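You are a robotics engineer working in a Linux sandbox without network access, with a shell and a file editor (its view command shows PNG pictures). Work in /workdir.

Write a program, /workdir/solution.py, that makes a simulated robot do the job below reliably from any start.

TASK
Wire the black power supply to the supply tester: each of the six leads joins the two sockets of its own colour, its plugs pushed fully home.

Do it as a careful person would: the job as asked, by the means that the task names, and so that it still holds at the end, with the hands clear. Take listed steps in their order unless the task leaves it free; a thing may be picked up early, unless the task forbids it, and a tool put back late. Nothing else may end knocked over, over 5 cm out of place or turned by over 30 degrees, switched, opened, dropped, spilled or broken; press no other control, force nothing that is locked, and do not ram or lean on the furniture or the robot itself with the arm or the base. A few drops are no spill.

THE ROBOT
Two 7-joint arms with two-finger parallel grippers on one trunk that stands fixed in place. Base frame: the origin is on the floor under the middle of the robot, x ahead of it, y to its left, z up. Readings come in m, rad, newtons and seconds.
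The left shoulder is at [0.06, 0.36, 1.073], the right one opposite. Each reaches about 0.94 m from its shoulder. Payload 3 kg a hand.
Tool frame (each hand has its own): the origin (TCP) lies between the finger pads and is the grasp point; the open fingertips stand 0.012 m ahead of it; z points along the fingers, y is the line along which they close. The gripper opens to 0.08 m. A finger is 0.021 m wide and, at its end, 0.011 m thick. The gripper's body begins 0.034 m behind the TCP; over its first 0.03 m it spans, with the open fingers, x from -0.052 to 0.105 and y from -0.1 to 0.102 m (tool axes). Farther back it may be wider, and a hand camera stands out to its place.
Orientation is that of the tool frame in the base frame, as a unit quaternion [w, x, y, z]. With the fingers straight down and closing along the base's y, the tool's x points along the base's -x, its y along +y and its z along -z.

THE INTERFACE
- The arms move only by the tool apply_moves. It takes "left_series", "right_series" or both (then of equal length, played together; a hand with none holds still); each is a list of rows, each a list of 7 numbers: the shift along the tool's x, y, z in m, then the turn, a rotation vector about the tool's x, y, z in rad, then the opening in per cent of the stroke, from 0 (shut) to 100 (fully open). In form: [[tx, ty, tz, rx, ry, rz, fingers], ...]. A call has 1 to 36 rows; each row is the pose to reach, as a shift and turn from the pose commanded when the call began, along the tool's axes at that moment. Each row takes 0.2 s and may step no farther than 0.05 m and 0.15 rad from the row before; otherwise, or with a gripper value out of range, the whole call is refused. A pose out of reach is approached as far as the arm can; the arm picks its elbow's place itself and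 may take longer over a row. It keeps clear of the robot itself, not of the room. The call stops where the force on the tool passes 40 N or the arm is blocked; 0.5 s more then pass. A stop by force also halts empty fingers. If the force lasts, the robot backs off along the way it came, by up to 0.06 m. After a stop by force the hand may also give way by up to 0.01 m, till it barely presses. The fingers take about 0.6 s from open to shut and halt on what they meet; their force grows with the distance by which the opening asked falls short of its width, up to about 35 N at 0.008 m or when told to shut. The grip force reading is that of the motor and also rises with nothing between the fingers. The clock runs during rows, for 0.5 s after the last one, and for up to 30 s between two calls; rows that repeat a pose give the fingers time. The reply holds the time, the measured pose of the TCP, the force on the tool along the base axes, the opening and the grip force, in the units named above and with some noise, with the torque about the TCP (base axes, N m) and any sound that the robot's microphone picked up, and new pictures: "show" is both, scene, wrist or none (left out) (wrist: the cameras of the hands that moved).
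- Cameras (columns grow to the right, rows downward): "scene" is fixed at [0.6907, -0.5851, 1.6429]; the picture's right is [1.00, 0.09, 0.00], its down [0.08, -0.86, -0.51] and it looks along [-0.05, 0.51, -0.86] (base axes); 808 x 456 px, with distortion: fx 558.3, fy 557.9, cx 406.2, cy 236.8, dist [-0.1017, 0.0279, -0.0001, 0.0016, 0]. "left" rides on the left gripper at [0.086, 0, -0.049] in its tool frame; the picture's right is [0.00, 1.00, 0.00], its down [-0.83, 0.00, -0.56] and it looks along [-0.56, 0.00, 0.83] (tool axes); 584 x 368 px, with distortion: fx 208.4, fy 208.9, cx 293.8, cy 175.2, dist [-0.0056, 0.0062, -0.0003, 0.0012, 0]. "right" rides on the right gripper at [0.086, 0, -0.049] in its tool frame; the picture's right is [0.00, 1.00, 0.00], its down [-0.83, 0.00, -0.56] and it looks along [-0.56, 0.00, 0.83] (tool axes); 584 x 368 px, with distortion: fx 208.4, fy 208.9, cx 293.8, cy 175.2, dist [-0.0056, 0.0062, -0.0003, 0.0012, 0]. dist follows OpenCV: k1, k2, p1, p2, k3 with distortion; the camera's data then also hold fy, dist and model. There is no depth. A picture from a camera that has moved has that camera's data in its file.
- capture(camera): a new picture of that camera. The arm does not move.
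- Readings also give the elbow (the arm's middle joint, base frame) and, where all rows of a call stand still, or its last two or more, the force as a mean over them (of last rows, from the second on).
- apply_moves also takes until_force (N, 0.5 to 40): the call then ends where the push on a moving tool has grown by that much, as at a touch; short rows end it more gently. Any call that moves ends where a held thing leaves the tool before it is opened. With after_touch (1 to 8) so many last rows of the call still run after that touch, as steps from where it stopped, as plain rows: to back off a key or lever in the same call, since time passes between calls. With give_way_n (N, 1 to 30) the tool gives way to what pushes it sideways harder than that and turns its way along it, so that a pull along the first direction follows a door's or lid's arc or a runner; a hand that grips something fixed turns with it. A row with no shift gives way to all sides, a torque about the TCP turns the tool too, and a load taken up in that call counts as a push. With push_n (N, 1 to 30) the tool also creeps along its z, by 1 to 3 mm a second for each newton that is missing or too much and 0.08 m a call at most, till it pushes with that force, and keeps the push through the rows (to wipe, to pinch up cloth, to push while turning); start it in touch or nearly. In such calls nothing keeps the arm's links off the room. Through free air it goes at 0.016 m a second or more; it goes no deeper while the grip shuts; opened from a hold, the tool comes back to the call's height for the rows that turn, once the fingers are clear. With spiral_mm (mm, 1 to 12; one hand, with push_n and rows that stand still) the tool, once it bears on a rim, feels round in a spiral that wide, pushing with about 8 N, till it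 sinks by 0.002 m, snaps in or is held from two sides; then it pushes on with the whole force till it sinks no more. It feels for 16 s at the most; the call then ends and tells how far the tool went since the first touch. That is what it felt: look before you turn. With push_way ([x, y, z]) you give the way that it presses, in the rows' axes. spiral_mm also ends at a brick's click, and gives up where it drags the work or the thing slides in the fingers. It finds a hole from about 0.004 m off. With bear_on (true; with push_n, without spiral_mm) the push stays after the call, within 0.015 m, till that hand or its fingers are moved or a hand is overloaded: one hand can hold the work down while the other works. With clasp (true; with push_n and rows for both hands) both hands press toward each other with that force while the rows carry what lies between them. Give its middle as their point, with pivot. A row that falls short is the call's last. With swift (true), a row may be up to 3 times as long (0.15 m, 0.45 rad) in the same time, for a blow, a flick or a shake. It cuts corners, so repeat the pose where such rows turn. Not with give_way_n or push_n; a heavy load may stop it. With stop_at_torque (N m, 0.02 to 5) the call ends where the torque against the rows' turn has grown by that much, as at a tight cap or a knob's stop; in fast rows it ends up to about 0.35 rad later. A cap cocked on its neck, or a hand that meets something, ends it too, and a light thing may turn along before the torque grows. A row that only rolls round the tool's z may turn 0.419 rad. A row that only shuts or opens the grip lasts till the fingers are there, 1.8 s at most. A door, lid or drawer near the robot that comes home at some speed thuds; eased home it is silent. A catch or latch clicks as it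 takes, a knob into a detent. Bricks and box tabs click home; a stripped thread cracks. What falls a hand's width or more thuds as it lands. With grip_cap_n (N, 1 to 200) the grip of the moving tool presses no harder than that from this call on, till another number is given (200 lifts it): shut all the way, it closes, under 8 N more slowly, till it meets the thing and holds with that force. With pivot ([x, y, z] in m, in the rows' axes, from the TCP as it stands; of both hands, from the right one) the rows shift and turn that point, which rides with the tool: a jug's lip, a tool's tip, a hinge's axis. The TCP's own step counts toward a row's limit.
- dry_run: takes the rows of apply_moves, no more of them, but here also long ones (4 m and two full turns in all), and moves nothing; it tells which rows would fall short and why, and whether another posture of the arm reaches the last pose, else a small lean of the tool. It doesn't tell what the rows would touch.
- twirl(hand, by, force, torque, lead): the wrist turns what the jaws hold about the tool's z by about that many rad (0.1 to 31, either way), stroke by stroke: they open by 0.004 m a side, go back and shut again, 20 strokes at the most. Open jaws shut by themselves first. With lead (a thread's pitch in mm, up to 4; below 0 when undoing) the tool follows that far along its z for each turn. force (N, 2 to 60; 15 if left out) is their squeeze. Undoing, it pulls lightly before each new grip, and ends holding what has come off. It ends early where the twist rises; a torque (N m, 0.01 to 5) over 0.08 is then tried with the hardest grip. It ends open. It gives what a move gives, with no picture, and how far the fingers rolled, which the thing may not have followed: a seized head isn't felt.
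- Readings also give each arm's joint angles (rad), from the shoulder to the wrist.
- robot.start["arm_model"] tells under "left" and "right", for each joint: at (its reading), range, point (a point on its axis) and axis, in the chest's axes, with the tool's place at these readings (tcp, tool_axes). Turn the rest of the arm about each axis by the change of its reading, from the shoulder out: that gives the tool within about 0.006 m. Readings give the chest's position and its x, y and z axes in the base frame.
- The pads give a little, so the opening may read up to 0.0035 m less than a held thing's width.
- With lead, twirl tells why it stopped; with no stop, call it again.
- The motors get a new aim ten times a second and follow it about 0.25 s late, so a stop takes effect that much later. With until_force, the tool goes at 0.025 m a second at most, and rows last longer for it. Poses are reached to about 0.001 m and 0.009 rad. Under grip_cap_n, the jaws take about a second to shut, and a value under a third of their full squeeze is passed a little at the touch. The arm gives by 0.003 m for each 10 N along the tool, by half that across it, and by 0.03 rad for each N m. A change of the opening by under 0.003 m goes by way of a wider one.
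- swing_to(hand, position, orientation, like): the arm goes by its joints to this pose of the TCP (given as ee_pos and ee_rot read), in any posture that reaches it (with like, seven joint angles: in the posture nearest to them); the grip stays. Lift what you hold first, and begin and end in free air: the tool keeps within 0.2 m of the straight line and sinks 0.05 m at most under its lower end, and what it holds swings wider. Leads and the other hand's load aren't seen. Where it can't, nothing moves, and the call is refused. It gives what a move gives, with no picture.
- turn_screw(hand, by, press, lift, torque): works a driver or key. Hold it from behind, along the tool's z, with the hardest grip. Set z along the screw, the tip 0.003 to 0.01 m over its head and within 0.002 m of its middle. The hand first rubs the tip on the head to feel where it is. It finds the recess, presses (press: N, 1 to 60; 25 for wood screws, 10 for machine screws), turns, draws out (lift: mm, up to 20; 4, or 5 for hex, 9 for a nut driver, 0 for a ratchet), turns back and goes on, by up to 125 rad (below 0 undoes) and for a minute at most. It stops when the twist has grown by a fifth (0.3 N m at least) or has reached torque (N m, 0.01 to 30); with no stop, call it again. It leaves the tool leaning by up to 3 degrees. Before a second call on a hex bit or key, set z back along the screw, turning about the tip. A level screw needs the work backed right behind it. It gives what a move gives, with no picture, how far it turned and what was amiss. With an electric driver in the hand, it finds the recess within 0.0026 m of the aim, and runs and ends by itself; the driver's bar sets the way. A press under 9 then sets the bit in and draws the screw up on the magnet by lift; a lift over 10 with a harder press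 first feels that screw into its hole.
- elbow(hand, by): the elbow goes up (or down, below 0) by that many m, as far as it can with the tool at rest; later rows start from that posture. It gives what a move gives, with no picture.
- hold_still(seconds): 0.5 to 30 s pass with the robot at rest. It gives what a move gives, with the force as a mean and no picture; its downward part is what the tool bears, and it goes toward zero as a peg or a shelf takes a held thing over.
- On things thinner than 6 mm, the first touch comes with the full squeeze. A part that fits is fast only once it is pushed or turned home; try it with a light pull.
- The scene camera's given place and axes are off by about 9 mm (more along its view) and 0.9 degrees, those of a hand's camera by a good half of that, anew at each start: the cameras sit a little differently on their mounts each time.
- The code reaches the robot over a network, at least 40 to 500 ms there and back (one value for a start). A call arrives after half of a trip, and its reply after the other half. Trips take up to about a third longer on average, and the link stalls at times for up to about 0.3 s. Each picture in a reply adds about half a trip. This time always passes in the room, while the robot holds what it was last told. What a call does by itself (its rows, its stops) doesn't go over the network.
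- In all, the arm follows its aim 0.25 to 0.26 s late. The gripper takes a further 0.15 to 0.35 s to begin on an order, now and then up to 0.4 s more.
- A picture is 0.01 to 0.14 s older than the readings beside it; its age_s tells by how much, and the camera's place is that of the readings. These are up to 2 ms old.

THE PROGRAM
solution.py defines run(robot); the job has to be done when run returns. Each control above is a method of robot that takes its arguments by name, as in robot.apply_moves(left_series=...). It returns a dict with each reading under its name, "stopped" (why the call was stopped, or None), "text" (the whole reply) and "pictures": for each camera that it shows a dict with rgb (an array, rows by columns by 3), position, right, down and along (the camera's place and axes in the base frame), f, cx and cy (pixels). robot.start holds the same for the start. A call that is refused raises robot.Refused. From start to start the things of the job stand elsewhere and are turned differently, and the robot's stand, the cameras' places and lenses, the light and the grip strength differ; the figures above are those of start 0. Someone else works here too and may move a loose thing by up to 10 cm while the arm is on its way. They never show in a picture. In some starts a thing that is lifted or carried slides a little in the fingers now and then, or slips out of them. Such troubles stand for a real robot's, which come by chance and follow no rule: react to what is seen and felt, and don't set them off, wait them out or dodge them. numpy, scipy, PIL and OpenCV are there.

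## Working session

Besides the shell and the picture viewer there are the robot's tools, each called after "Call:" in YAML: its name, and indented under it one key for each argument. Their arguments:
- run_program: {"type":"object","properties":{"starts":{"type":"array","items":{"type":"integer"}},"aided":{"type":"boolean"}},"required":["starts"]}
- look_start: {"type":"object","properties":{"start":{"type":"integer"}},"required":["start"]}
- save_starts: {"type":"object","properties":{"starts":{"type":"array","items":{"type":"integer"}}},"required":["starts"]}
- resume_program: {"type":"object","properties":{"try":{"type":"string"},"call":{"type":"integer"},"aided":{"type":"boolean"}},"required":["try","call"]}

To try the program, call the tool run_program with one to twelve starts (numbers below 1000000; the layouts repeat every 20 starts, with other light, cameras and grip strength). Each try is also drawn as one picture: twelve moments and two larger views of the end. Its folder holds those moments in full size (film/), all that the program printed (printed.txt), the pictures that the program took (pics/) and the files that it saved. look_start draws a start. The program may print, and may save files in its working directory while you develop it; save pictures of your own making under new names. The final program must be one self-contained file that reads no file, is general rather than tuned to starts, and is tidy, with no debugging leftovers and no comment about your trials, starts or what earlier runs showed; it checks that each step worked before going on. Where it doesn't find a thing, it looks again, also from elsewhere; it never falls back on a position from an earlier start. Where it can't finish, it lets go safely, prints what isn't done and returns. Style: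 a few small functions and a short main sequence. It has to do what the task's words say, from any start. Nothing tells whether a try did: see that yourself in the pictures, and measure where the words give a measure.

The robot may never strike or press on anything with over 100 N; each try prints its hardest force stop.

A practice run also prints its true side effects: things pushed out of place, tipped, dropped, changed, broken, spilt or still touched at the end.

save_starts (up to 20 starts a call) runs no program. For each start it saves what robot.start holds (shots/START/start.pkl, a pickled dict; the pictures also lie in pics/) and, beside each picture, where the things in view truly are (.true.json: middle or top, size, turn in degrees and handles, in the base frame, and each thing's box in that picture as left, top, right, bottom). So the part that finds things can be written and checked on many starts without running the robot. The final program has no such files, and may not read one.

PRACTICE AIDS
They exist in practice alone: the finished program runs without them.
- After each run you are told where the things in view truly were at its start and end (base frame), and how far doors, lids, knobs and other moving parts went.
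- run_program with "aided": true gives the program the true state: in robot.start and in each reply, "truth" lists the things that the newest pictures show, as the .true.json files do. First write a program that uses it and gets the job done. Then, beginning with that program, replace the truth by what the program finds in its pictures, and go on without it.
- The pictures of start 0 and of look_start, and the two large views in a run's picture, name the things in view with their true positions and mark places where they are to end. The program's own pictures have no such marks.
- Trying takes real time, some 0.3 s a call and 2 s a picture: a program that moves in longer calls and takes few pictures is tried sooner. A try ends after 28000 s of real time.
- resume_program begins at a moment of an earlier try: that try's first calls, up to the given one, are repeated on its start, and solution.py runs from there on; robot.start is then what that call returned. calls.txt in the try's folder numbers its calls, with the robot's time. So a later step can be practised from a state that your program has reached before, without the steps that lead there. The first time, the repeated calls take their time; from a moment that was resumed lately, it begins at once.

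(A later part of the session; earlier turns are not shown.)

```bash
cd /workdir; cat src/a_head.py src/b_arm.py src/c_view.py
```

```text
"""Wire the power supply to the supply tester with six colour-coded leads.

Poses are 4x4 matrices in the base frame. A plug, a socket and a panel have x pointing the way a
plug goes in, y to the left and z up; a plug's origin is the front of its body, so a plug that is
home has the pose of its socket. The hand holds a plug by its sides, leaning back with its camera
ahead, which keeps the palm off the panel and the camera above the device.
"""
import collections
import itertools

import cv2
import numpy as np
from scipy import fft, ndimage
from scipy.optimize import least_squares
from scipy.spatial import cKDTree
from scipy.spatial.transform import Rotation

COLOURS = ("white", "blue", "green", "yellow", "purple", "red")  # the supply's lower row first
HUES = dict(blue=220, green=135, red=2, yellow=48, purple=272)
MAT_TINT = np.array([0.83, 1.0, 0.95])
BARE, HIDDEN = -1, -2
BENCH_HEIGHT = 0.74  # nominal; measured from the sockets

WIDTH = dict(white=0.045, blue=0.016, green=0.016, red=0.023, yellow=0.020, purple=0.023)
NOSE_HEIGHT = dict(white=0.0085, blue=0.0085, green=0.0085, red=0.006, yellow=0.0085, purple=0.006)
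CABLE = dict(white=0.006, blue=0.004, green=0.004, red=0.004, yellow=0.004, purple=0.004)
BODY, NOSE, FAN, THICK = 0.024, 0.009, 0.012, 0.015
PLUG, LEAD, STEP = NOSE + BODY + FAN, 0.495, 0.008  # lengths of a plug, a whole lead and a step along it
SHORT = 12  # steps from a plug's nose within which its cable is stiff enough to carry it
FRAME_RIM, FRAME_HEIGHT = 0.005, 0.023

# Depth, width and height of each device, and its sockets as (y, z) on the panel.
DEVICES = dict(
    supply=dict(size=(0.14, 0.148, 0.085), sockets=dict(
        white=(0.045, 0.0255), blue=(-0.0115, 0.0255), green=(-0.0525, 0.0255),
        yellow=(0.048, 0.0655), red=(0.0, 0.0655), purple=(-0.048, 0.0655))),
    tester=dict(size=(0.16, 0.286, 0.108), sockets=dict(
        white=(0.1125, 0.0355), blue=(0.0555, 0.0355), yellow=(0.0135, 0.0355),
        red=(-0.0285, 0.0355), green=(-0.0705, 0.0355), purple=(-0.1125, 0.0355))))
TRAY_HEIGHT, WALL = 0.04, 0.17  # the wall's least distance behind the panels

# The palm, the camera and the housing opposite it, each as its ranges of x, y and z in the tool frame.
HAND = np.array([[(-0.0315, 0.0315), (-0.103, 0.103), (-0.11, -0.034)],
                 [(0.078, 0.105), (-0.022, 0.022), (-0.09, -0.034)],
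                 [(-0.052, -0.031), (-0.025, 0.025), (-0.08, -0.034)]])
WRIST = np.array([(0.13 * np.cos(turn), 0.13 * np.sin(turn), -0.17) for turn in np.arange(0, 6.2, 0.26)])  # the ring it may fill
FINGER_HALF, FINGER_THICK, FINGER_TIP = 0.0105, 0.0145, 0.012
FINGER_ROOM = FINGER_THICK + 0.002  # the gap that a finger needs, as the pictures measure it
CARRY, SAFE = 0.11, 0.15  # heights of the tool over the bench
TOUR = ((-0.12, 0.06), (-0.19, 0.14), (-0.27, 0.03), (-0.22, -0.13), (-0.14, -0.08))  # viewpoints (x, y)


class Setback(Exception):
    """A step did not work out; the caller looks again and retries."""


# ---------------------------------------------------------------- geometry

def pose(position=(0, 0, 0), turn=(0, 0, 0)):
    matrix = np.eye(4)
    matrix[:3, :3] = Rotation.from_rotvec(turn).as_matrix()
    matrix[:3, 3] = position
    return matrix


def shift(x=0.0, y=0.0, z=0.0):
    return pose((x, y, z))


def level(position, heading):
    return pose(position, (0, 0, heading))


def heading_of(matrix):
    return np.arctan2(matrix[1, 0], matrix[0, 0])


def vector_of(matrix):
    return np.r_[matrix[:3, 3], Rotation.from_matrix(matrix[:3, :3]).as_rotvec()]


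def nudged(matrix, step):
    return matrix @ pose(step[:3], step[3:6])


def raised(matrix, height):
    return shift(z=max(0.0, height - matrix[2, 3])) @ matrix


def distance(a, b):
    return np.linalg.norm(a[:3, 3] - b[:3, 3])


def between(a, b):
    return np.linalg.inv(a) @ b


def carry(matrix, points):
    return np.asarray(points, float) @ matrix[:3, :3].T + matrix[:3, 3]


def seen_from(matrix, points):
    return carry(np.linalg.inv(matrix), points)


def grid(*axes):
    return np.array(list(itertools.product(*axes)), float)


def ramp(value, full, none):
    """1 at full and beyond, falling to 0 at none."""
    return np.clip((value - none) / (full - none), 0, 1)


def lean(tilt):
    """The tool pointing down with its camera ahead, leaning back by tilt (degrees)."""
    return pose(turn=Rotation.from_euler("YX", (-tilt, 180), degrees=True).as_rotvec())


def path(start, end, stride, turn):
    """Evenly spaced poses after start, up to end, at most stride (m) and turn (rad) apart."""
    step = vector_of(between(start, end))
    count = max(1, int(np.ceil(max(np.linalg.norm(step[:3]) / stride, np.linalg.norm(step[3:]) / turn))))
    return [nudged(start, step * k / count) for k in range(1, count + 1)]


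# ---------------------------------------------------------------- arms

class Chain:
    """Kinematics of one arm, solved for many poses at once."""

    def __init__(self, start, side):
        model, chest = start["arm_model"][side], np.array(start["chest position"])
        self.zero, self.limits = np.array(model["at"]), np.array(model["range"])
        self.points, self.axes = np.array(model["point"]) + chest, np.array(model["axis"])
        self.tip, self.tool = np.array(model["tcp"]) + chest, np.array(model["tool_axes"]).T

    def forward(self, joints):
        """Tool position and axes, and the points and axes of the joints, for rows of angles."""
        turn, offset = np.tile(np.eye(3), (len(joints), 1, 1)), np.zeros((len(joints), 3))
        points, axes = [], []
        for point, axis, angle in zip(self.points, self.axes, (joints - self.zero).T):
            points.append(turn @ point + offset)
            axes.append(turn @ axis)
            turn = turn @ Rotation.from_rotvec(np.outer(angle, axis)).as_matrix()
            offset = points[-1] - turn @ point
        return turn @ self.tip + offset, turn @ self.tool, np.stack(points, 1), np.stack(axes, 1)

    def solve(self, goals, joints, rounds=40):
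        """Joint angles for each goal, and the room (rad) they leave; below 0 if out of reach."""
        low, high = self.limits.T
        for k in range(rounds):
            tip, tool, points, axes = self.forward(joints)
            twist = Rotation.from_matrix(goals[:, :3, :3] @ tool.transpose(0, 2, 1)).as_rotvec()
            error = np.c_[goals[:, :3, 3] - tip, 0.3 * twist]
            columns = np.concatenate([np.cross(axes, tip[:, None] - points), 0.3 * axes], 2)
            jacobian = columns.transpose(0, 2, 1)
            inverse = columns @ np.linalg.inv(jacobian @ columns + 1e-4 * np.eye(6))
            ease = 0.2 * (np.exp((low - joints) / 0.25) - np.exp((joints - high) / 0.25))
            ease[:, 2] -= 0.04 * joints[:, 2]
            ease *= k < rounds - 5
            step = ease + (inverse @ (error[..., None] - jacobian @ ease[..., None]))[..., 0]
            step /= np.maximum(1, np.abs(step).max(1, keepdims=True) / 0.3)
            joints = np.clip(joints + step, low, high)
        room = np.minimum(joints - low, high - joints).min(1)
        room = np.minimum(room, joints[:, 3] - 0.5)
        room = np.minimum(room, 1.4 - np.abs(joints[:, 2]))
        return joints, np.where(np.linalg.norm(error, axis=1) < 0.001, room, -1.0)

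    def postures(self, goals):
        """Solutions for each goal from each way of twisting the wrist: (goals, ways, ...)."""
        seeds = np.array([[0, 0.7, 0, 1.8, roll, 0.7, spin] for roll, spin in
                          ((-1, -1), (1, -1), (-1, -2.9), (1, 1.4))])
        joints, room = self.solve(np.repeat(goals, len(seeds), 0), np.tile(seeds, (len(goals), 1)))
        return joints.reshape(len(goals), -1, 7), room.reshape(len(goals), -1)

    def follow(self, joints, poses):
        """Where rows of angles end up along a chain of poses, and the least room on the way."""
        least = np.full(len(joints), np.inf)
        for start, end in zip(poses, poses[1:]):
            for goal in path(start, end, 0.1, 0.3):
                joints, room = self.solve(np.tile(goal, (len(joints), 1, 1)), joints, 12)
                least = np.minimum(least, room)
        return joints, least


class Arm:
    """One arm with its gripper and camera."""

    def __init__(self, robot, side):
        self.robot, self.side, self.reply = robot, side, robot.start
        self.chain = Chain(robot.start, side)
        self.aim, self.opening = self.pose, 0.08
        self.mount = np.zeros(6)
        self.calibrated = False

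    def reading(self, name):
        return np.array(self.reply[f"{self.side}_{name}"], float)

    @property
    def pose(self):
        turn = Rotation.from_quat(np.roll(self.reading("ee_rot"), -1))
        return pose(self.reading("ee_pos"), turn.as_rotvec())

    def rows(self, poses):
        fingers = float(np.clip(self.opening / 0.0008, 0, 100))
        return {f"{self.side}_series": [[*vector_of(between(self.aim, p)).tolist(), fingers] for p in poses]}

    def move(self, *goals, stride=0.045, rest=0, **options):
        """Go through the goals in straight lines; tells whether the last one was commanded."""
        poses = []
        for start, end in zip((self.aim,) + goals, goals):
            poses += path(start, end, stride, min(0.14, 5 * stride + 0.02))
        poses += poses[-1:] * rest
        for first in range(0, len(poses), 36):
            part = poses[first:first + 36]
            self.reply = self.robot.apply_moves(**self.rows(part), **options)
            if self.reply["stopped"] or "push_n" in options:
                self.aim = self.pose
                return False
            self.aim = part[-1]
        return True

    def go(self, *goals, **options):
        if not self.move(*goals, **options):
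            raise Setback(f"the {self.side} arm was stopped: {self.reply['stopped']}")

    def settle(self, goal, tolerance=0.0004):
        """Trim away what the joints' friction leaves between the tool and its goal."""
        for _ in range(3):
            error = between(self.pose, goal)
            if np.linalg.norm(error[:3, 3]) < tolerance or np.linalg.norm(error[:3, 3]) > 0.008:
                break
            self.go(self.aim @ error, rest=1)

    def grip(self, opening):
        self.opening = opening
        if not self.move(self.aim, rest=2):
            self.move(shift(z=0.001) @ self.aim, rest=2)
        return float(self.reading("width"))

    def swing(self, goal, joints):
        turn = np.roll(Rotation.from_matrix(goal[:3, :3]).as_quat(), 1)
        try:
            self.reply = self.robot.swing_to(hand=self.side, position=goal[:3, 3].tolist(),
                                             orientation=turn.tolist(), like=joints.tolist())
        except self.robot.Refused as refusal:
            raise Setback(f"the {self.side} arm cannot swing there: {refusal}")
        self.aim = self.pose if self.reply["stopped"] else goal

    def look(self, *goals, **options):
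        """Go through the goals, come to rest and take a picture."""
        if goals:
            self.go(*goals, **options)
        self.go(self.aim, show="wrist")
        return View(self.reply["pictures"][self.side], self.mount, self.pose, self.reading("width"))


# ---------------------------------------------------------------- pictures

def sample(image, pixels, outside=0):
    maps = np.asarray(pixels, np.float32).reshape(-1, np.shape(pixels)[-2], 2)
    mode = cv2.INTER_LINEAR if image.dtype == np.float32 else cv2.INTER_NEAREST
    values = cv2.remap(image, maps, None, mode, borderValue=outside)
    return values.reshape(np.shape(pixels)[:-1] + image.shape[2:])


def paint(image, outlines, value=1):
    """Fill the convex hull of each set of pixel positions."""
    for points in outlines:
        hull = cv2.convexHull(np.round(np.clip(points, -3000, 3000) * 16).astype(np.int32))
        cv2.fillConvexPoly(image, hull, value, shift=4)
    return image


def grown(mask, radius):
    size = 2 * int(round(radius)) + 1
    return cv2.dilate(mask.astype(np.uint8), cv2.getStructuringElement(cv2.MORPH_ELLIPSE, (size, size))) > 0


def finger_parts(width):
    """Convex pieces of the two fingers, in the tool frame."""
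    parts = []
    for side in (1, -1):
        tip = grid((-FINGER_HALF, FINGER_HALF), side * (width / 2 + np.array([0, FINGER_THICK])), (-0.011, FINGER_TIP))
        knee = grid((-FINGER_HALF, FINGER_HALF), side * (width / 2 + np.array([0.003, 0.027])), (-0.045, -0.024))
        parts += [tip, np.r_[tip[tip[:, 2] < 0], knee]]
    return parts


class View:
    """A picture with its camera, and a label for each pixel: a lead's colour, BARE or HIDDEN."""

    def __init__(self, picture, mount=np.zeros(6), tool=None, width=0.08):
        self.picture, self.mount, self.tool, self.width = picture, mount, tool, float(width)
        axes = Rotation.from_matrix(np.column_stack([picture[k] for k in ("right", "down", "along")]))
        self.nominal = pose(picture["position"], axes.as_rotvec())
        self.matrix = np.array([[picture["f"], 0, picture["cx"]], [0, picture["fy"], picture["cy"]], [0, 0, 1]])
        self.classify()

    @property
    def camera(self):
        return nudged(self.nominal, self.mount)

    def project(self, points, mount=None):
        camera = self.camera if mount is None else nudged(self.nominal, mount)
        local = (np.asarray(points, float) - camera[:3, 3]) @ camera[:3, :3]
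        x, y = (np.clip(local[..., k] / np.maximum(local[..., 2], 1e-4), -2.5, 2.5) for k in (0, 1))
        k1, k2, p1, p2, k3 = self.picture["dist"]
        r = x * x + y * y
        scale = 1 + r * (k1 + r * (k2 + r * k3))
        bent = np.stack([x * scale + 2 * p1 * x * y + p2 * (r + 2 * x * x),
                         y * scale + 2 * p2 * x * y + p1 * (r + 2 * y * y)], -1)
        return bent * self.matrix.diagonal()[:2] + self.matrix[:2, 2]

    def ground(self, pixels, height):
        """Where the rays through the pixels meet a level plane."""
        flat = cv2.undistortPoints(np.asarray(pixels, float).reshape(-1, 1, 2), self.matrix,
                                   np.array(self.picture["dist"], float)).reshape(-1, 2)
        camera = self.camera
        rays = np.c_[flat, np.ones(len(flat))] @ camera[:3, :3].T
        return camera[:3, 3] + rays * (height - camera[2, 3]) / np.minimum(rays[:, 2:], -1e-3)

    def rectified(self, image, corner, cell, shape):
        """An image's values on a grid of cells in the x-y plane of a pose: rows along x, columns along y."""
        plane = between(self.camera, corner)[:3, (1, 0, 3)] * (cell, cell, 1)
        maps = cv2.initUndistortRectifyMap(self.matrix, np.array(self.picture["dist"], float),
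                                           np.linalg.inv(plane), np.eye(3), shape[::-1], cv2.CV_32FC1)
        return cv2.remap(image, *maps, cv2.INTER_NEAREST, borderValue=HIDDEN)

    def scale(self, point):
        """Pixels per metre at a point."""
        return self.matrix[0, 0] / max(0.02, between(self.camera, pose(point))[2, 3])

    def gripper_mask(self):
        mask = np.zeros(self.picture["rgb"].shape[:2], np.uint8)
        if self.tool is not None:
            parts = finger_parts(self.width) + finger_parts(self.width + 0.006)
            paint(mask, [self.project(carry(self.tool, part)) for part in parts])
            mask[int(self.project(carry(self.tool, (0.018, 0, -0.036)))[1]) - 3:] = 1
        return mask > 0

    def classify(self):
        """Balance the colours on the grey-green mat, then label the pixels by hue."""
        rgb = cv2.GaussianBlur(self.picture["rgb"].astype(np.float32), (0, 0), 0.6) + 1
        hidden = self.gripper_mask()
        hue, saturation, value = cv2.split(cv2.cvtColor(rgb, cv2.COLOR_RGB2HSV))
        redness = rgb[..., 0] / rgb[..., 1]
        dull = (saturation < 0.3) & (value > 50) & ~hidden & (rgb[..., 2] < 1.08 * rgb[..., 1])
        floor = np.percentile(redness[dull], 8) if dull.any() else 1
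        mat = dull & (redness < floor + 0.05)
        self.rgb = rgb / (np.median(rgb[mat], 0) / MAT_TINT if mat.any() else 128).astype(np.float32)
        hue, saturation, value = cv2.split(cv2.cvtColor(self.rgb, cv2.COLOR_RGB2HSV))
        neutral = (self.rgb[..., 0] > 0.915 * self.rgb[..., 1]) & (saturation < 0.25) & (value > 0.6)
        self.labels = np.full(hue.shape, BARE, np.int16)
        self.labels[grown(~grown(~neutral, 1), 1)] = COLOURS.index("white")
        for colour, middle in HUES.items():
            near = np.abs((hue - middle + 180) % 360 - 180) < (16 if colour in ("red", "yellow") else 26)
            self.labels[near & (saturation > 0.38) & (value > 0.25)] = COLOURS.index(colour)
        self.labels[hidden] = HIDDEN
        self.mat = (np.abs(hue - 160) < 45) & (saturation > 0.1) & (saturation < 0.3) & (value > 0.5) & ~hidden

    def over_mat(self, margin):
        """The pixels within the mat's outline, widened by about margin (m)."""
        solid = np.argwhere(~grown(~self.mat, 4))[:, ::-1]
        outline = paint(np.zeros(self.mat.shape, np.uint8), [solid] if len(solid) else [])
        return grown(outline, 2 + 800 * margin)

    def mask(self, colour):
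        return self.labels == COLOURS.index(colour)

    def edges(self, colour, points, outward, reach):
        """Where a colour ends along each outward direction (px from the point), and if it does."""
        steps = np.arange(-reach - 2, reach + 2.25, 0.5)
        pixels = points[:, None] + steps[:, None] * outward[:, None]
        labels = sample(self.labels, pixels, HIDDEN)
        inside = (labels == COLOURS.index(colour)).astype(float)
        count = len(steps) - 8
        drop = sum(inside[:, k:k + count] - inside[:, 8 - k:8 - k + count] for k in range(4)) / 4
        best = np.argmax(drop - 0.25 * np.abs(steps[4:-4]) / reach, 1)
        window = best[:, None] + np.arange(9)
        rgb = np.take_along_axis(sample(self.rgb, pixels), window[..., None], 1)
        contrast = rgb[:, :2].mean(1) - rgb[:, -2:].mean(1)
        fall = np.maximum(-np.diff(np.einsum("nkc,nc->nk", rgb, contrast), axis=1), 1e-9) ** 2
        offset = (fall * (steps[window[:, 1:]] - 0.25)).sum(1) / fall.sum(1)
        seen = (np.take_along_axis(labels, window, 1) != HIDDEN).all(1)
        return offset, seen & (drop[np.arange(len(best)), best] > 0.7), seen


class Outline:
    """Model points on a colour's border, matched to the edges that a picture shows there."""

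    def __init__(self, view, colour, placed, points, outward, reach):
        self.view, pixels = view, view.project(carry(placed, points))
        offset, found, seen = view.edges(colour, pixels, outward, reach)
        self.points, self.outward, self.seen = points[found], outward[found], seen.sum()
        self.targets = (pixels + offset[:, None] * outward)[found]

    def misfit(self, placed, mount=None):
        return ((self.targets - self.view.project(carry(placed, self.points), mount)) * self.outward).sum(1)


def fit(residuals, spread, firm=lambda step: ()):
    """Parameters, expected within spread of zero, that minimise the residuals (px) robustly, the firm ones plainly."""
    def cost(x):
        r = residuals(x * spread)
        return np.r_[np.sign(r) * np.sqrt(np.log1p((r / 0.5) ** 2)), x, firm(x * spread)]
    return least_squares(cost, np.zeros(len(spread)), method="lm", diff_step=1e-4, max_nfev=30 * len(spread)).x * spread


def normals(view, points, along, middle):
    """Unit directions in the picture across edges through the points, away from middle."""
    pixels = view.project(points)
    tangent = view.project(points + 0.001 * along) - pixels
    across = tangent[:, ::-1] * (1, -1) / (np.linalg.norm(tangent, axis=1, keepdims=True) + 1e-9)
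    return across * np.sign(((pixels - view.project(middle)) * across).sum(1, keepdims=True))
```

```bash
cd /workdir; cat src/d_panel.py src/e_plug.py
```

```text
# ---------------------------------------------------------------- sockets

def socket_on(device, colour):
    return shift(0, *DEVICES[device]["sockets"][colour])


def frame_points(device, colour, inset=0.0):
    """Points round a socket's coloured frame in the panel's frame, with the edges' directions."""
    half = (WIDTH[colour] / 2 + FRAME_RIM - inset, FRAME_HEIGHT / 2 - inset)
    across = grid((0,), np.linspace(-0.8, 0.8, 6) * half[0], (half[1], -half[1]))
    upright = grid((0,), (half[0], -half[0]), np.linspace(-0.75, 0.75, 4) * half[1])
    along = np.repeat([(0, 1, 0), (0, 0, 1)], (len(across), len(upright)), 0)
    return carry(socket_on(device, colour), np.r_[across, upright]), along


def search_panel(view, device, height):
    """The best guess at a panel from blobs of its colours, and how well its frames match (0 to 1)."""
    spots = []
    for colour in HUES:
        _, _, stats, middles = cv2.connectedComponentsWithStats(view.mask(colour).astype(np.uint8))
        blobs = middles[1:][(stats[1:, 4] > 8) & (stats[1:, 4] < 5000)]
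        y, z = DEVICES[device]["sockets"][colour]
        spots += [(*p[:2], y) for p in (view.ground(blobs, height + z) if len(blobs) else ())]
    if not spots:
        return None, 0.0
    turns = np.radians(np.arange(0, 360, 2.0))
    x, y, side = (np.repeat(column, len(turns)) for column in np.transpose(spots))
    turns = np.tile(turns, len(spots))
    left = np.c_[-np.sin(turns), np.cos(turns), 0 * turns]
    origins = np.c_[x, y, 0 * x + height] - side[:, None] * left
    facing = np.cross(left, view.camera[:3, 3] - origins)[:, 2] > 0.02
    origins, left, turns = origins[facing], left[facing], turns[facing]
    score = np.zeros(len(turns))
    for colour in HUES:
        points = np.r_[frame_points(device, colour, 0.003)[0][::2], frame_points(device, colour, -0.008)[0][::3]]
        world = origins[:, None] + points[:, 1, None] * left[:, None] + points[:, 2, None] * (0, 0, 1)
        mask = cv2.GaussianBlur(view.mask(colour).astype(np.float32), (0, 0), 1)
        hits = np.concatenate([sample(mask, part) for part in np.array_split(view.project(world), 1 + len(turns) // 30000)])
        score += np.minimum(0.7, hits[:, :10].mean(1) - hits[:, 10:].mean(1)) / (0.7 * len(HUES))
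    best = np.argmax(score)
    return level(origins[best], turns[best]), score[best]


def panel_outlines(view, device, panel, filled, reach):
    """The frames' borders in a picture; of a filled socket only the part above its plug."""
    outlines = []
    eye = between(panel, view.camera)[:3, 3]
    for colour, (y, z) in DEVICES[device]["sockets"].items():
        sight = eye - (0, y, z)
        if -sight[0] < 0.22 * np.linalg.norm(sight):
            continue
        points, along = frame_points(device, colour)
        keep = points[:, 2] > (z + THICK / 2 if (device, colour) in filled else -1)
        outward = normals(view, carry(panel, points[keep]), along[keep] @ panel[:3, :3].T, carry(panel, (0, y, z)))
        outlines.append(Outline(view, colour, panel, points[keep], outward, reach))
    return outlines


def moved_panel(panel, step):
    return panel @ level((step[0], step[1], 0), step[2])


def fit_panel(view, device, panel, filled):
    """A panel's pose refined on one picture, and the number of border points that agree."""
    for reach in (6, 3, 2):
        outlines = panel_outlines(view, device, panel, filled, reach)
        if sum(len(o.points) for o in outlines) < 8:
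            return panel, 0
        step = fit(lambda s: np.concatenate([o.misfit(moved_panel(panel, s)) - s[3] for o in outlines]),
                   np.array([0.005, 0.005, 0.01, 0.2]))
        panel = moved_panel(panel, step)
    return panel, sum(int((np.abs(o.misfit(panel)) < 0.8).sum()) for o in outlines)


def fingertips(views):
    """The two black fingertips and where the pictures show them; nothing unless both stand out alike."""
    view, dark = views[0], np.max([view.rgb.mean(2) for view in views], 0) < 0.6
    tips = carry(view.tool, grid((0,), np.array([-1, 1]) * (view.width / 2 + 0.006), (0,)))
    _, _, stats, middles = cv2.connectedComponentsWithStats(np.uint8(grown(~grown(~dark, 3), 3)))
    gaps, blobs = cKDTree(middles).query(view.project(tips))
    clear = gaps.max() < 55 and np.ptp(stats[blobs, 4]) < 0.2 * stats[blobs, 4].max()
    return (tips, middles[blobs]) if clear else (tips[:0], middles[:0])


def fit_mount(views, panels, filled, free_height):
    """Adjust a hand camera's mount and both panels to all views; returns the panels and the error (px)."""
    mount, names = views[0].mount, list(panels)
    tips, pixels = fingertips(views)
    own = {(k, name): fit_panel(view, name, panels[name], filled)[0] for k, view in enumerate(views) for name in names}
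    spread = np.r_[[0.005] * 3, [0.008] * 3, 0.003 if free_height else 1e-5, 0.2, [0.01, 0.01, 0.03] * len(names)]
    for reach in (4, 4, 2, 2):
        outlines = [(name, outline) for k, view in enumerate(views) for name in names
                    for outline in panel_outlines(view, name, own.pop((k, name), panels[name]), filled, reach)]

        def placed(step):
            return {name: shift(z=step[6]) @ moved_panel(panels[name], step[8 + 3 * k:]) for k, name in enumerate(names)}

        def residuals(step):
            moved = placed(step)
            return np.concatenate([[]] + [o.misfit(moved[name], mount + step[:6]) - step[7] for name, o in outlines])

        step = fit(residuals, spread, lambda step: 4 * (views[0].project(tips, mount + step[:6]) - pixels)[:, 0].sum())
        errors = np.abs(residuals(step))
        panels = placed(step)
        mount += step[:6]
    return panels, np.median(errors) if len(errors) > 150 else np.inf


# ---------------------------------------------------------------- plugs

def plug_parts(colour):
    """Corners of a plug's body, nose, fan of wires and first stretch of cable."""
    half, nose, cable = WIDTH[colour] / 2, NOSE_HEIGHT[colour] / 2, (-0.0025, 0.0025)
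    fan = grid((-BODY,), (0.003 - half, half - 0.003), (-nose / 2, nose / 2))
    return [grid((-BODY, 0), (-half, half), (-THICK / 2, THICK / 2)),
            grid((0, NOSE), (0.002 - half, half - 0.002), (-nose, nose)),
            np.r_[fan, grid((-BODY - FAN,), cable, cable)],
            grid((-BODY - FAN, -BODY - FAN - 0.014), cable, cable)]


def silhouette(view, colour, plug, parts=slice(None)):
    return paint(np.zeros(view.labels.shape, np.uint8),
                 [view.project(carry(plug, part)) for part in plug_parts(colour)[parts]]) > 0


class Matcher:
    """Compares the bench round a spot with a plug lying there at any heading, on a 1 mm grid."""

    SIZE, SLACK = 144, 24
    HEADINGS = np.radians(np.arange(0, 360, 5))

    def __init__(self, view, colour, spot):
        self.colour, self.spot = COLOURS.index(colour), spot
        x, y = np.meshgrid(*[(np.arange(self.SIZE) - self.SIZE // 2) / 1000] * 2)
        self.pixels = view.project(spot + np.dstack([x, y, 0 * x]))
        eye, parts, templates = view.camera[:3, 3] - spot, plug_parts(colour), []
        blank = np.zeros(x.shape, np.uint8)
        for heading in self.HEADINGS:
            placed = level((0, 0, 0), heading) @ shift(BODY / 2)
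            flat = [(eye[:2] + (p[:, :2] - eye[:2]) * eye[2] / (eye[2] - p[:, 2:])) * 1000 + self.SIZE // 2
                    for p in (carry(placed, part) for part in parts)]
            inside, nose, cable = (paint(blank.copy(), shapes) for shapes in (flat, flat[1:2], flat[3:]))
            surround = grown(inside, 3) & (inside == 0) & ~grown(cable, 4)
            inside += nose + cable
            templates.append((0.6 * inside / inside.sum(), 0.4 * surround / surround.sum()))
        self.spectra = np.conj(fft.rfft2(np.float32(templates)))

    def best(self, labels):
        """The score (1 is a perfect match) and the pose of the best match."""
        patch = sample(labels, self.pixels, HIDDEN)
        own = np.float32(patch == self.colour)
        evidence = fft.rfft2(np.float32([own - (patch == BARE), (patch != HIDDEN) - 2 * own]))
        scores = fft.irfft2((self.spectra * evidence).sum(1))
        offsets = np.arange(-self.SLACK, self.SLACK + 1)
        scores = scores[:, offsets][:, :, offsets]
        k, row, column = np.unravel_index(np.argmax(scores), scores.shape)
        middle = self.spot + np.array([offsets[column], offsets[row], 0]) / 1000
        return scores.max(), level(middle, self.HEADINGS[k]) @ shift(BODY / 2)


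def find_plugs(view, colour, height, ignore, count):
    """Up to count plugs of a colour that lie on the bench, as (score, pose), outside the ignored pixels."""
    labels = np.where(ignore, HIDDEN, view.labels).astype(np.int16)
    own = np.float32(labels == COLOURS.index(colour))
    size = view.scale((*view.camera[:2, 3], height)) * min(WIDTH[colour], 0.03)
    blobs = cv2.GaussianBlur(own, (0, 0), 0.3 * size)
    blobs -= 0.7 * cv2.GaussianBlur(np.float32(view.mask(colour)), (0, 0), 1.2 * size)
    matchers, found = [], []
    while len(matchers) < count + 3 and blobs.max() > 0.22:
        at = cv2.minMaxLoc(blobs)[3]
        cv2.circle(blobs, at, int(size), 0, -1)
        matchers.append(Matcher(view, colour, view.ground([at], height + THICK / 2)[0]))
    while matchers and len(found) < count:
        score, plug = max((matcher.best(labels) for matcher in matchers), key=lambda match: match[0])
        if score < 0.5:
            break
        found.append((score, plug))
        labels[grown(silhouette(view, colour, plug), 1)] = HIDDEN
    return found


def plug_outline(view, colour, plug, others, reach):
    """The border of a plug's body and nose, where no other part of that colour adjoins it."""
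    parts, points, outward = plug_parts(colour), [], []
    for k, corners in enumerate(parts[:2]):
        rest = others | silhouette(view, colour, plug, slice(1 - k, 2 - k)) | silhouette(view, colour, plug, slice(2, 4))
        hull = corners[cv2.convexHull(view.project(carry(plug, corners)).astype(np.float32), returnPoints=False)[:, 0]]
        for a, b in zip(hull, np.roll(hull, 1, 0)):
            length = np.linalg.norm(b - a)
            edge = a + np.arange(0.0012, length - 0.001, 0.0012)[:, None] * (b - a) / length
            across = normals(view, carry(plug, edge), plug[:3, :3] @ (b - a) / length, carry(plug, corners.mean(0)))
            clear = sample(rest.astype(np.uint8), view.project(carry(plug, edge)) + 2 * across) == 0
            points.append(edge[clear])
            outward.append(across[clear])
    return Outline(view, colour, plug, np.concatenate(points), np.concatenate(outward), reach)


def fit_plug(view, colour, plug, spread, others=False, reaches=(5, 3, 2)):
    """A plug's pose refined on its border, and the share of the border that agrees."""
    step = np.zeros(6)
    for reach in reaches:
        outline = plug_outline(view, colour, nudged(plug, step), others, reach)
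        if len(outline.points) < 12:
            return plug, 0.0
        step = fit(lambda s: outline.misfit(nudged(plug, s)), np.array(spread))
    return nudged(plug, step), (np.abs(outline.misfit(nudged(plug, step))) < 1).sum() / max(outline.seen, 25)
```

```bash
cd /workdir; cat src/f_bench.py src/g_crew.py
```

```text
# ---------------------------------------------------------------- the bench

def box_mask(view, boxes):
    corners = grid((-0.5, 0.5), (-0.5, 0.5), (0, 1))
    shapes = [view.project(carry(foot, corners * size)) for foot, size in boxes]
    return grown(paint(np.zeros(view.labels.shape, np.uint8), shapes), 2)


class Bench:
    """What is known of the devices, the scrap tray and the plugs that are home."""

    SKIN = np.concatenate([grid(*(np.linspace(*ends, count) for ends, count in zip(box, counts)))
                           for box, counts in zip(HAND, ((5, 21, 2), (4, 4, 2), (3, 4, 2)))] + [WRIST])

    def __init__(self, tester):
        self.panels, self.filled, self.tray = dict(tester=tester), set(), []

    @property
    def frame(self):
        return self.panels["tester"]

    @property
    def height(self):
        return self.frame[2, 3]

    def local(self, matrix):
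        return between(self.frame, matrix)

    def flat(self, points):
        """Places on the bench as complex numbers: x + iy in the tester's frame."""
        return seen_from(self.frame, points)[..., :2] @ (1, 1j)

    def socket(self, device, colour):
        return self.panels[device] @ socket_on(device, colour)

    def missing(self, colour):
        return [device for device in DEVICES if (device, colour) not in self.filled]

    def seated(self, colour):
        return [self.socket(device, colour) for device in DEVICES if (device, colour) in self.filled]

    def cases(self):
        """The devices and the tray, each as the pose of its foot and its size."""
        sizes = [DEVICES[name]["size"] for name in self.panels]
        return [(panel @ shift(size[0] / 2), size) for panel, size in zip(self.panels.values(), sizes)] + self.tray

    def boxes(self):
        """The cases and the seated plugs."""
        boxes = self.cases()
        for device, colour in self.filled:
            y, z = DEVICES[device]["sockets"][colour]
            boxes.append((self.panels[device] @ shift(-BODY / 2, y), (BODY, WIDTH[colour], z + THICK / 2)))
        return boxes

    def clearance(self, tool, opening):
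        """How far the hand is from the boxes, the wall and the unseen back of the bench."""
        points = carry(tool, np.concatenate([self.SKIN] + finger_parts(opening)))
        x, y, z = seen_from(self.frame, points).T
        gaps = [(np.abs(seen_from(foot, points)) - np.multiply(size, (0.5, 0.5, 1))).max(1).min() for foot, size in self.boxes()]
        return min(*gaps, (np.where(y < -0.26, 0.04, WALL) - x).min())

    def track(self, view, device):
        """Follow a device that may have been pushed; tells whether the picture shows its panel."""
        panel, count = fit_panel(view, device, self.panels[device], self.filled)
        if count < 30:
            guess, score = search_panel(view, device, self.height)
            if score > 0.45:
                panel, count = max((panel, count), fit_panel(view, device, guess, self.filled), key=lambda match: match[1])
        note("track", device, count, vector_of(between(self.panels[device], panel))[[0, 1, 5]])
        if count >= 16:
            self.panels[device] = panel
        return count >= 16

    def find_tray(self, view):
        """The tray is the one red thing that is far broader than a plug."""
        radius = 0.022 * view.scale(self.frame[:3, 3])
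        broad = grown(~grown(~grown(view.mask("red"), 3), radius + 3), radius) & view.over_mat(0.05)
        spots = carry(self.frame, grid(np.linspace(-0.3, 0.1, 100), np.linspace(-0.5, 0.5, 250), (0,)))
        hits = [sample(broad.astype(np.uint8), view.project(spots + (0, 0, z))) > 0 for z in (0.005, TRAY_HEIGHT)]
        blobs = ndimage.label(np.all(hits, 0).reshape(100, 250))[0].ravel()
        spots = spots[blobs == 1 + np.argmax(np.bincount(blobs, minlength=2)[1:])]
        if len(spots) > 250:
            middle, size, turn = cv2.minAreaRect(np.float32(spots[:, :2]))
            if max(size) < 0.22 and (not self.tray or np.prod(size) > 0.8 * np.prod(self.tray[0][1][:2])):
                self.tray = [(level((*middle, self.height), np.radians(turn)), (*np.add(size, 0.008), TRAY_HEIGHT))]

    def evidence(self, view):
        """A picture's labels, HIDDEN wherever they tell nothing of the leads."""
        faces = [(panel, np.multiply(DEVICES[name]["size"], (0, 0.98, 0.8))) for name, panel in self.panels.items()]
        vague = (view.labels == BARE) & (grown(view.labels >= 0, 1) | box_mask(view, self.cases()))
        vague |= view.mask("white") & ~view.over_mat(0) & ~box_mask(view, faces)
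        vague |= view.mask("red") & grown(box_mask(view, self.tray), 4)
        return np.where(vague, HIDDEN, view.labels).astype(np.int16)

    def loose_plugs(self, view, colour):
        """The plugs of a colour that a picture shows lying on the bench."""
        ignore = box_mask(view, self.cases()) | ~view.over_mat(0.0 if colour == "white" else 0.03)
        for socket in self.seated(colour):
            ignore |= grown(silhouette(view, colour, socket, slice(0, 3)), 2)
        found, plugs = find_plugs(view, colour, self.height, ignore, len(self.missing(colour))), []
        for k, (score, plug) in enumerate(found):
            twin = silhouette(view, colour, found[1 - k][1]) if len(found) > 1 else False
            plug, share = fit_plug(view, colour, plug, (0.003, 0.003, 0.0005, 0.03, 0.05, 0.1), twin)
            note("plug", colour, score, share, vector_of(self.local(plug)), truth_error(colour, plug))
            if score + share > 1.05:
                plugs.append(level((*plug[:2, 3], self.height + THICK / 2), heading_of(plug)))
        return plugs

    def check_seated(self, views):
        """Strike off every plug whose place before its socket most pictures show to be bare."""
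        for device, colour in sorted(self.filled):
            top = grid(np.linspace(0.003 - BODY, -0.008, 5), np.linspace(-0.3, 0.3, 5) * WIDTH[colour], (THICK / 2,))
            top = carry(self.socket(device, colour), top)
            labels = np.array([sample(view.labels, view.project(top), HIDDEN) for view in views])
            if (labels == BARE).sum() > max(len(top), (labels == COLOURS.index(colour)).sum()):
                print(f"The {colour} plug has come out of the {device}.")
                note("GONE", device, colour)
                self.filled.remove((device, colour))


# ---------------------------------------------------------------- the leads in space

def pressed(tool, points, box):
    """How far a box of the hand, coming straight down to the tool's pose, would push each point down."""
    depths = (np.transpose(box)[:, None] - seen_from(tool, points)) / (1e-9 - tool[2, :3])
    enter, leave = depths.min(0).max(1), depths.max(0).min(1)
    return np.where(leave > enter, leave, 0.0)


class Scene:
    """The leads as coloured points, carved out of several pictures, and the extent of the mat."""

    CELL, SHAPE, CORNER = 0.002, (250, 420), (-0.36, -0.42)

    def __init__(self, bench, views):
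        self.bench, self.views, self.corner = bench, views, bench.frame @ shift(*self.CORNER)
        mat = (self.layer([np.int16(view.mat) for view in views], 0) > 0).sum(0) >= 3
        mat = grown(paint(np.zeros(self.SHAPE, np.uint8), [np.argwhere(~grown(~mat, 4))[:, ::-1]]), 4)
        mat = np.maximum.accumulate(mat)
        self.inland = self.gaps(~mat) - self.gaps(mat)
        self.left_edge = np.flatnonzero(mat.any(0)).max() + 8
        images = [bench.evidence(view) for view in views]
        self.floor = self.layer(images, THICK / 2)[..., :self.left_edge]
        self.hull, colours = self.carve(images)
        best = self.likeliest(self.hull, colours, images)
        self.points, self.colours = self.hull[best], colours[best]
        self.places, self.heights = bench.flat(self.points), self.points[:, 2] - bench.height
        self.give = self.pliancy()

    def carve(self, images):
        """All points outside the devices that enough pictures show in one colour, and those colours."""
        found = []
        for z in np.arange(0, 0.12, self.CELL):
            votes = self.layer(images, z)[..., :self.left_edge]
            cells = np.argwhere((votes >= 0).sum(0) >= 3)
            votes = votes[:, cells[:, 0], cells[:, 1]]
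            counts = (votes == np.arange(len(COLOURS))[:, None, None]).sum(1)
            keep = counts.max(0) >= 3 + (votes == BARE).sum(0)
            found.append(np.c_[cells * self.CELL, np.full(len(cells), z), counts.argmax(0)][keep])
        found = np.concatenate(found)
        points = carry(self.corner, found[:, :3])
        solid = np.any([(np.abs(seen_from(foot, points)) < np.multiply(size, (0.5, 0.5, 1)) + (0.008, 0.006, 0)).all(1)
                        for foot, size in self.bench.cases()[:len(DEVICES)]], 0)
        return points[~solid], found[~solid, 3].astype(int)

    def likeliest(self, points, colours, images):
        """Which points are, in two pictures at least, the best explanation of their pixel."""
        spots, score = [view.project(points) for view in self.views], 0
        for view, image, pixels in zip(self.views, images, spots):
            unknown = 0.5 * (~grown(image == BARE, 1) | (view.labels == HIDDEN))
            cores = np.float32([np.where(image == k, 1.0, unknown) for k in range(len(COLOURS))])
            cores = ndimage.gaussian_filter(cores, (0, 1.2, 1.2))
            score += ndimage.map_coordinates(cores, (colours, *pixels.T[::-1]), order=1, cval=0.5) / len(images)
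        score -= 5 * np.abs(points[:, 2] - self.bench.height - 0.008)
        wins = 0
        for image, pixels in zip(images, spots):
            at = tuple(np.clip(np.rint(pixels).astype(int), 0, np.array(image.shape[::-1]) - 1).T[::-1])
            own, best = image[at] == colours, np.zeros(image.shape, np.float32)
            np.maximum.at(best, at, score * own)
            wins += own & (score > cv2.dilate(best, np.ones((2, 2)))[at] - 0.01)
        return wins >= 2

    def layer(self, images, z):
        return np.array([view.rectified(image, self.corner @ shift(z=z), self.CELL, self.SHAPE)
                         for view, image in zip(self.views, images)])

    def cells(self, places):
        """The rows and columns of the cells at places."""
        cells = (places - complex(*self.CORNER)) / self.CELL + 0.5 + 0.5j
        return tuple(np.clip(part.astype(int), 0, size - 1) for part, size in zip((cells.real, cells.imag), self.SHAPE))

    def relief(self, chosen, sunk=0.0):
        """A map of how high the chosen points stand over the bench; below 0 where there are none."""
        heights = np.full(self.SHAPE, -1, np.float32)
        np.maximum.at(heights, self.cells(self.places[chosen]), (self.heights - sunk)[chosen])
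        return cv2.dilate(heights, np.ones((3, 3)))

    def gaps(self, taken):
        """A map of how far it is to the nearest cell that is taken."""
        return np.minimum(1.0, cv2.distanceTransform(np.uint8(~taken), cv2.DIST_L2, 3) * self.CELL)

    def own(self, colour):
        return self.colours == COLOURS.index(colour)

    def whereabouts(self, colour):
        """Roughly how far left of the tester's middle a lead lies, even if only one picture shows it."""
        rows, columns = np.nonzero((self.floor == COLOURS.index(colour)).any(0))
        columns = columns[rows * self.CELL + self.CORNER[0] < -0.02]
        return np.median(columns) * self.CELL + self.CORNER[1] if len(columns) > 50 else 0.0

    def plugs(self, colour):
        """The plugs of a colour that lie flat on the bench."""
        points, plugs = self.points[self.own(colour)], []
        body = grid(np.linspace(0.002 - BODY, -0.002, 6), np.linspace(-0.4, 0.4, 5) * WIDTH[colour], (-0.004, 0, 0.004))
        for view in sorted(self.views, key=lambda view: distance(view.camera, pose(points.mean(0)))):
            for plug in self.bench.loose_plugs(view, colour):
                solid = (cKDTree(self.hull).query(carry(plug, body))[0] < 0.002).mean()
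                note("  solid", solid)
                if solid > 0.75 and all(distance(plug, other) > 0.012 for other in plugs) and len(self.trace(colour, plug)) > 9:
                    plugs.append(plug)
            if len(plugs) >= len(self.bench.missing(colour)):
                break
        return plugs[:len(self.bench.missing(colour))]

    def trace(self, colour, start):
        """Points STEP apart along a lead, from the nose of a plug for as far as it can be followed."""
        points = self.points[self.own(colour)]
        trail = list(carry(start, grid(NOSE - np.arange(0, PLUG, STEP), (0,), (0,))))
        tree, spot, way = cKDTree(points), trail[-1], -start[:3, 0]
        bends = grid(*[np.linspace(-0.8, 0.8, 9)] * 3)
        while len(trail) * STEP < LEAD:
            ways = way + bends - np.outer(bends @ way, way)
            ways /= np.linalg.norm(ways, axis=1, keepdims=True)
            gaps = tree.query(spot + np.arange(0.006, 0.03, 0.005)[:, None, None] * ways, distance_upper_bound=0.01)[0]
            evidence = np.exp(-(gaps / 0.003) ** 2).mean(0) - 0.5 * (1 - ways @ way)
            if evidence.max() < 0.15:
                break
            way = ways[np.argmax(evidence)]
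            spot = spot + STEP * way
            offsets = points[tree.query_ball_point(spot, 0.006)] - spot
            if len(offsets):
                spot = spot + (offsets - np.outer(offsets @ way, way)).mean(0)
            trail.append(spot)
        return np.array(trail)

    def loose_ends(self, colour):
        """Each loose end of a lead as its plug, if that is seen lying flat, and the trail from its nose."""
        bench, own = self.bench, self.own(colour)
        if own.sum() < 100:
            raise Setback(f"the {colour} lead is nowhere to be seen")
        plugs = self.plugs(colour)
        ends = [(plug, self.trace(colour, plug)) for plug in plugs]
        if len(plugs) == len(bench.missing(colour)):
            return ends
        for start in plugs + bench.seated(colour):
            trail = self.trace(colour, start)
            return ends + [(None, np.pad(trail, ((0, int(LEAD / STEP) + 1 - len(trail)), (0, 0)), "edge")[::-1])]
        bend = self.points[own][np.argsort(self.places[own].real)[:60]].mean(0)
        starts = [level(bend, heading_of(self.corner) + turn) @ shift(PLUG - NOSE) for turn in (-1.9, 1.9)]
        return [(None, self.trace(colour, start)[int(PLUG / STEP):][::-1]) for start in starts]

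    def covers(self, colour, trail):
        """For each other lead, whether it passes over each point of a trail."""
        cells, heights = self.cells(self.bench.flat(trail)), trail[:, 2] - self.bench.height
        return {other: self.relief(self.own(other))[cells] > heights + 0.005 for other in COLOURS if other != colour}

    def pliancy(self):
        """How far each point may be pressed down: plugs not at all, cables the less the nearer to a seated plug."""
        give = np.full(len(self.points), 0.025)
        for colour, own in zip(COLOURS, map(self.own, COLOURS)):
            for socket in self.bench.seated(colour):
                lever = np.linalg.norm(self.points[own] - socket[:3, 3], axis=1)
                give[own] = np.minimum(give[own], np.clip(0.25 * lever - 0.005, 0.003, 0.025) * (0.4 if colour == "white" else 1))
            give[own] *= ~grown(~grown(self.relief(own) < 0.007, 3), 4)[self.cells(self.places[own])]
        return give

    def leeway(self, tool, chosen, firm=False):
        """How far to either side of the tool's middle the fingers come down clear of the chosen points, or of those that cannot give way."""
        near = chosen & (np.abs(self.points[:, :2] - tool[:2, 3]).max(1) < 0.08)
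        depths = pressed(tool, self.points[near], ((-0.012, 0.012), (-0.06, 0.06), (-0.034, FINGER_TIP + 0.006)))
        sides = seen_from(tool, self.points[near][depths > 1.2 * firm * self.give[near]])[:, 1]
        return np.array([np.sort(np.r_[side[side > 0], [0.06] * 4])[3] for side in (sides, -sides)])

    def crushes(self, tool, wanted):
        """Whether the palm would press a cable further down than it can give."""
        near = (np.abs(self.points[:, :2] - tool[:2, 3]).max(1) < 0.12) & ~wanted & (self.heights > 0.008) & (self.places.real < -0.03)
        give = np.maximum(0.003, np.minimum(self.give[near], self.heights[near] - 0.014))
        return (np.max([pressed(tool, self.points[near], box) for box in HAND], 0) > give).sum() > 6


# ---------------------------------------------------------------- two arms at one bench

class Crew:
    """Both arms; one works over the bench while the other waits by its shoulder."""

    LOOKOUTS = ((0.45, 0.0, 0.0), (0.45, -0.3, 1.2), (0.45, -0.3, -1.2), (0.35, -0.1, 2.4))
    SIGHTS = ((-0.16, 0.05, 0.13, -22, 45), (-0.16, -0.05, 0.13, 22, 45), (-0.15, 0.0, 0.10, 0, 55),
              (-0.21, 0.05, 0.16, 0, 40), (-0.17, 0.0, 0.22, 0, 25))

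    def __init__(self, robot):
        self.arms = [Arm(robot, side) for side in ("left", "right")]
        self.active = None
        pictures = robot.start["pictures"]
        views = [View(pictures[arm.side], arm.mount, arm.pose) for arm in self.arms[::-1]]
        self.bench = Bench(self.find_tester(views + [View(pictures["scene"])]))

    def find_tester(self, views):
        """A first idea of where the tester stands, from the given pictures or else from further ones."""
        arm = self.arms[1]
        more = (arm.look(level((x, y, 1.2), turn) @ pose(turn=(0, np.pi, 0))) for x, y, turn in self.LOOKOUTS)
        for view in itertools.chain(views, more):
            panel, score = search_panel(view, "tester", BENCH_HEIGHT)
            if score > 0.7:
                return panel
        raise Setback("the tester is nowhere to be seen")

    def aloft(self, tool):
        """The tool drawn up and away from the wall, where the arm can swing."""
        back = min(0.0, -0.12 - self.bench.local(tool)[0, 3])
        return pose(back * self.bench.frame[:3, 0]) @ raised(tool, self.bench.height + 0.22)

    def route(self, start, goal):
        if distance(start, goal) < 0.001:
            return [goal]
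        return [raised(tool, self.bench.height + SAFE) for tool in (start, goal)] + [goal]

    def plan(self, poses, arms=None):
        """The arm that best follows a chain of poses, and the posture it must swing to first, if any."""
        options = []
        for arm in sorted(arms or self.arms, key=lambda arm: arm is not self.active):
            entry = self.aloft(poses[0])
            starts, room = (part[0] for part in arm.chain.postures(entry[None]))
            joints, least = arm.chain.follow(starts, [entry, poses[0]])
            ways = list(zip(starts, joints, np.minimum(room, least), [0.1 * (arm is self.active)] * len(starts)))
            if arm is self.active:
                joints, least = arm.chain.follow(arm.reading("joint angles")[None], [arm.aim] + self.route(arm.aim, poses[0]))
                ways.append((None, joints[0], least[0], 0.2))
            ways = [way for way in ways if way[2] > 0.02]
            ahead = arm.chain.follow(np.array([way[1] for way in ways]), poses)[1] if ways else []
            options += [(min(room, least, 0.3) + bonus, arm, start)
                        for (start, _, room, bonus), least in zip(ways, ahead) if least > 0.02]
            if options and max(option[0] for option in options) > 0.3:
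                break
        return max(options, key=lambda option: option[0])[1:] if options else None

    def reachable(self, tools):
        """For each pose, whether some arm reaches it with room to spare."""
        if not tools:
            return []
        return np.max([arm.chain.postures(np.array(tools))[1].max(1) for arm in self.arms], 0) > 0.08

    def withdraw(self):
        """Lift the working hand clear of the leads."""
        if self.active:
            self.active.move(raised(self.active.aim, self.bench.height + SAFE))
            self.active.opening = 0.08

    def park(self, arm):
        postures = np.array([[turn, -0.8, 0, 2.35, 0, 1.55, -0.8] for turn in np.arange(-0.6, 1.3, 0.1)])
        tips, tools = arm.chain.forward(postures)[:2]
        k = np.argmax(carry(np.linalg.inv(self.bench.frame), tips)[:, 0] < -0.04)
        arm.move(raised(arm.aim, self.bench.height + SAFE), self.aloft(arm.aim))
        arm.swing(pose(tips[k], Rotation.from_matrix(tools[k]).as_rotvec()), postures[k])

    def travel(self, arm, start, goal):
        """Take an arm to a goal, by way of a swing to the start posture if there is one."""
        if arm is not self.active:
            self.park(self.arms[arm is self.arms[0]])
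            self.active = arm
        if start is not None:
            arm.move(raised(arm.aim, self.bench.height + SAFE), self.aloft(arm.aim))
            arm.swing(self.aloft(goal), start)
        arm.go(*self.route(arm.aim, goal))
        note("travel", arm.side, start is not None, distance(arm.pose, goal), arm.reading("joint angles").round(1))
        if distance(arm.pose, goal) > 0.01:
            raise Setback(f"the {arm.side} arm fell short of its goal")

    def approach(self, poses):
        """Bring a suitable arm, its camera measured, to the first pose of a chain; None if none can follow it."""
        plan = self.plan(poses)
        if plan and not plan[0].calibrated:
            self.calibrate(plan[0])
            plan = self.plan(poses)
        if plan:
            self.travel(*plan, poses[0])
            return plan[0]

    def calibrate(self, arm):
        """Look at the panels from several sides to learn how the hand's camera sits."""
        bench, views = self.bench, []
        middle = np.clip(bench.local(pose(arm.chain.points[0]))[1, 3] - 0.45, 0.07, 0.17)
        for x, y, z, turn, tilt in self.SIGHTS:
            goal = bench.frame @ level((x, middle + y, z), np.radians(turn)) @ lean(tilt)
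            plan = self.plan([goal], [arm])
            if plan:
                self.travel(*plan, goal)
                views.append(arm.look())
        if len(views) < 2:
            raise Setback(f"the {arm.side} arm cannot get a look at the panels")
        for device in DEVICES:
            panel, score = max((search_panel(view, device, bench.height) for view in views), key=lambda match: match[1])
            if score > 0.7 or device not in bench.panels and score > 0.4:
                bench.panels[device] = panel
        if len(bench.panels) < len(DEVICES):
            raise Setback("the supply is nowhere to be seen")
        panels, error = fit_mount(views, bench.panels, bench.filled, not any(a.calibrated for a in self.arms))
        note("mount", arm.side, len(views), arm.mount, error, [vector_of(p)[[0, 1, 2, 5]].round(4) for p in panels.values()])
        if error > 0.34:
            arm.mount[:] = 0
            raise Setback(f"the {arm.side} camera's pictures of the panels do not agree")
        bench.panels, arm.calibrated = panels, True
```

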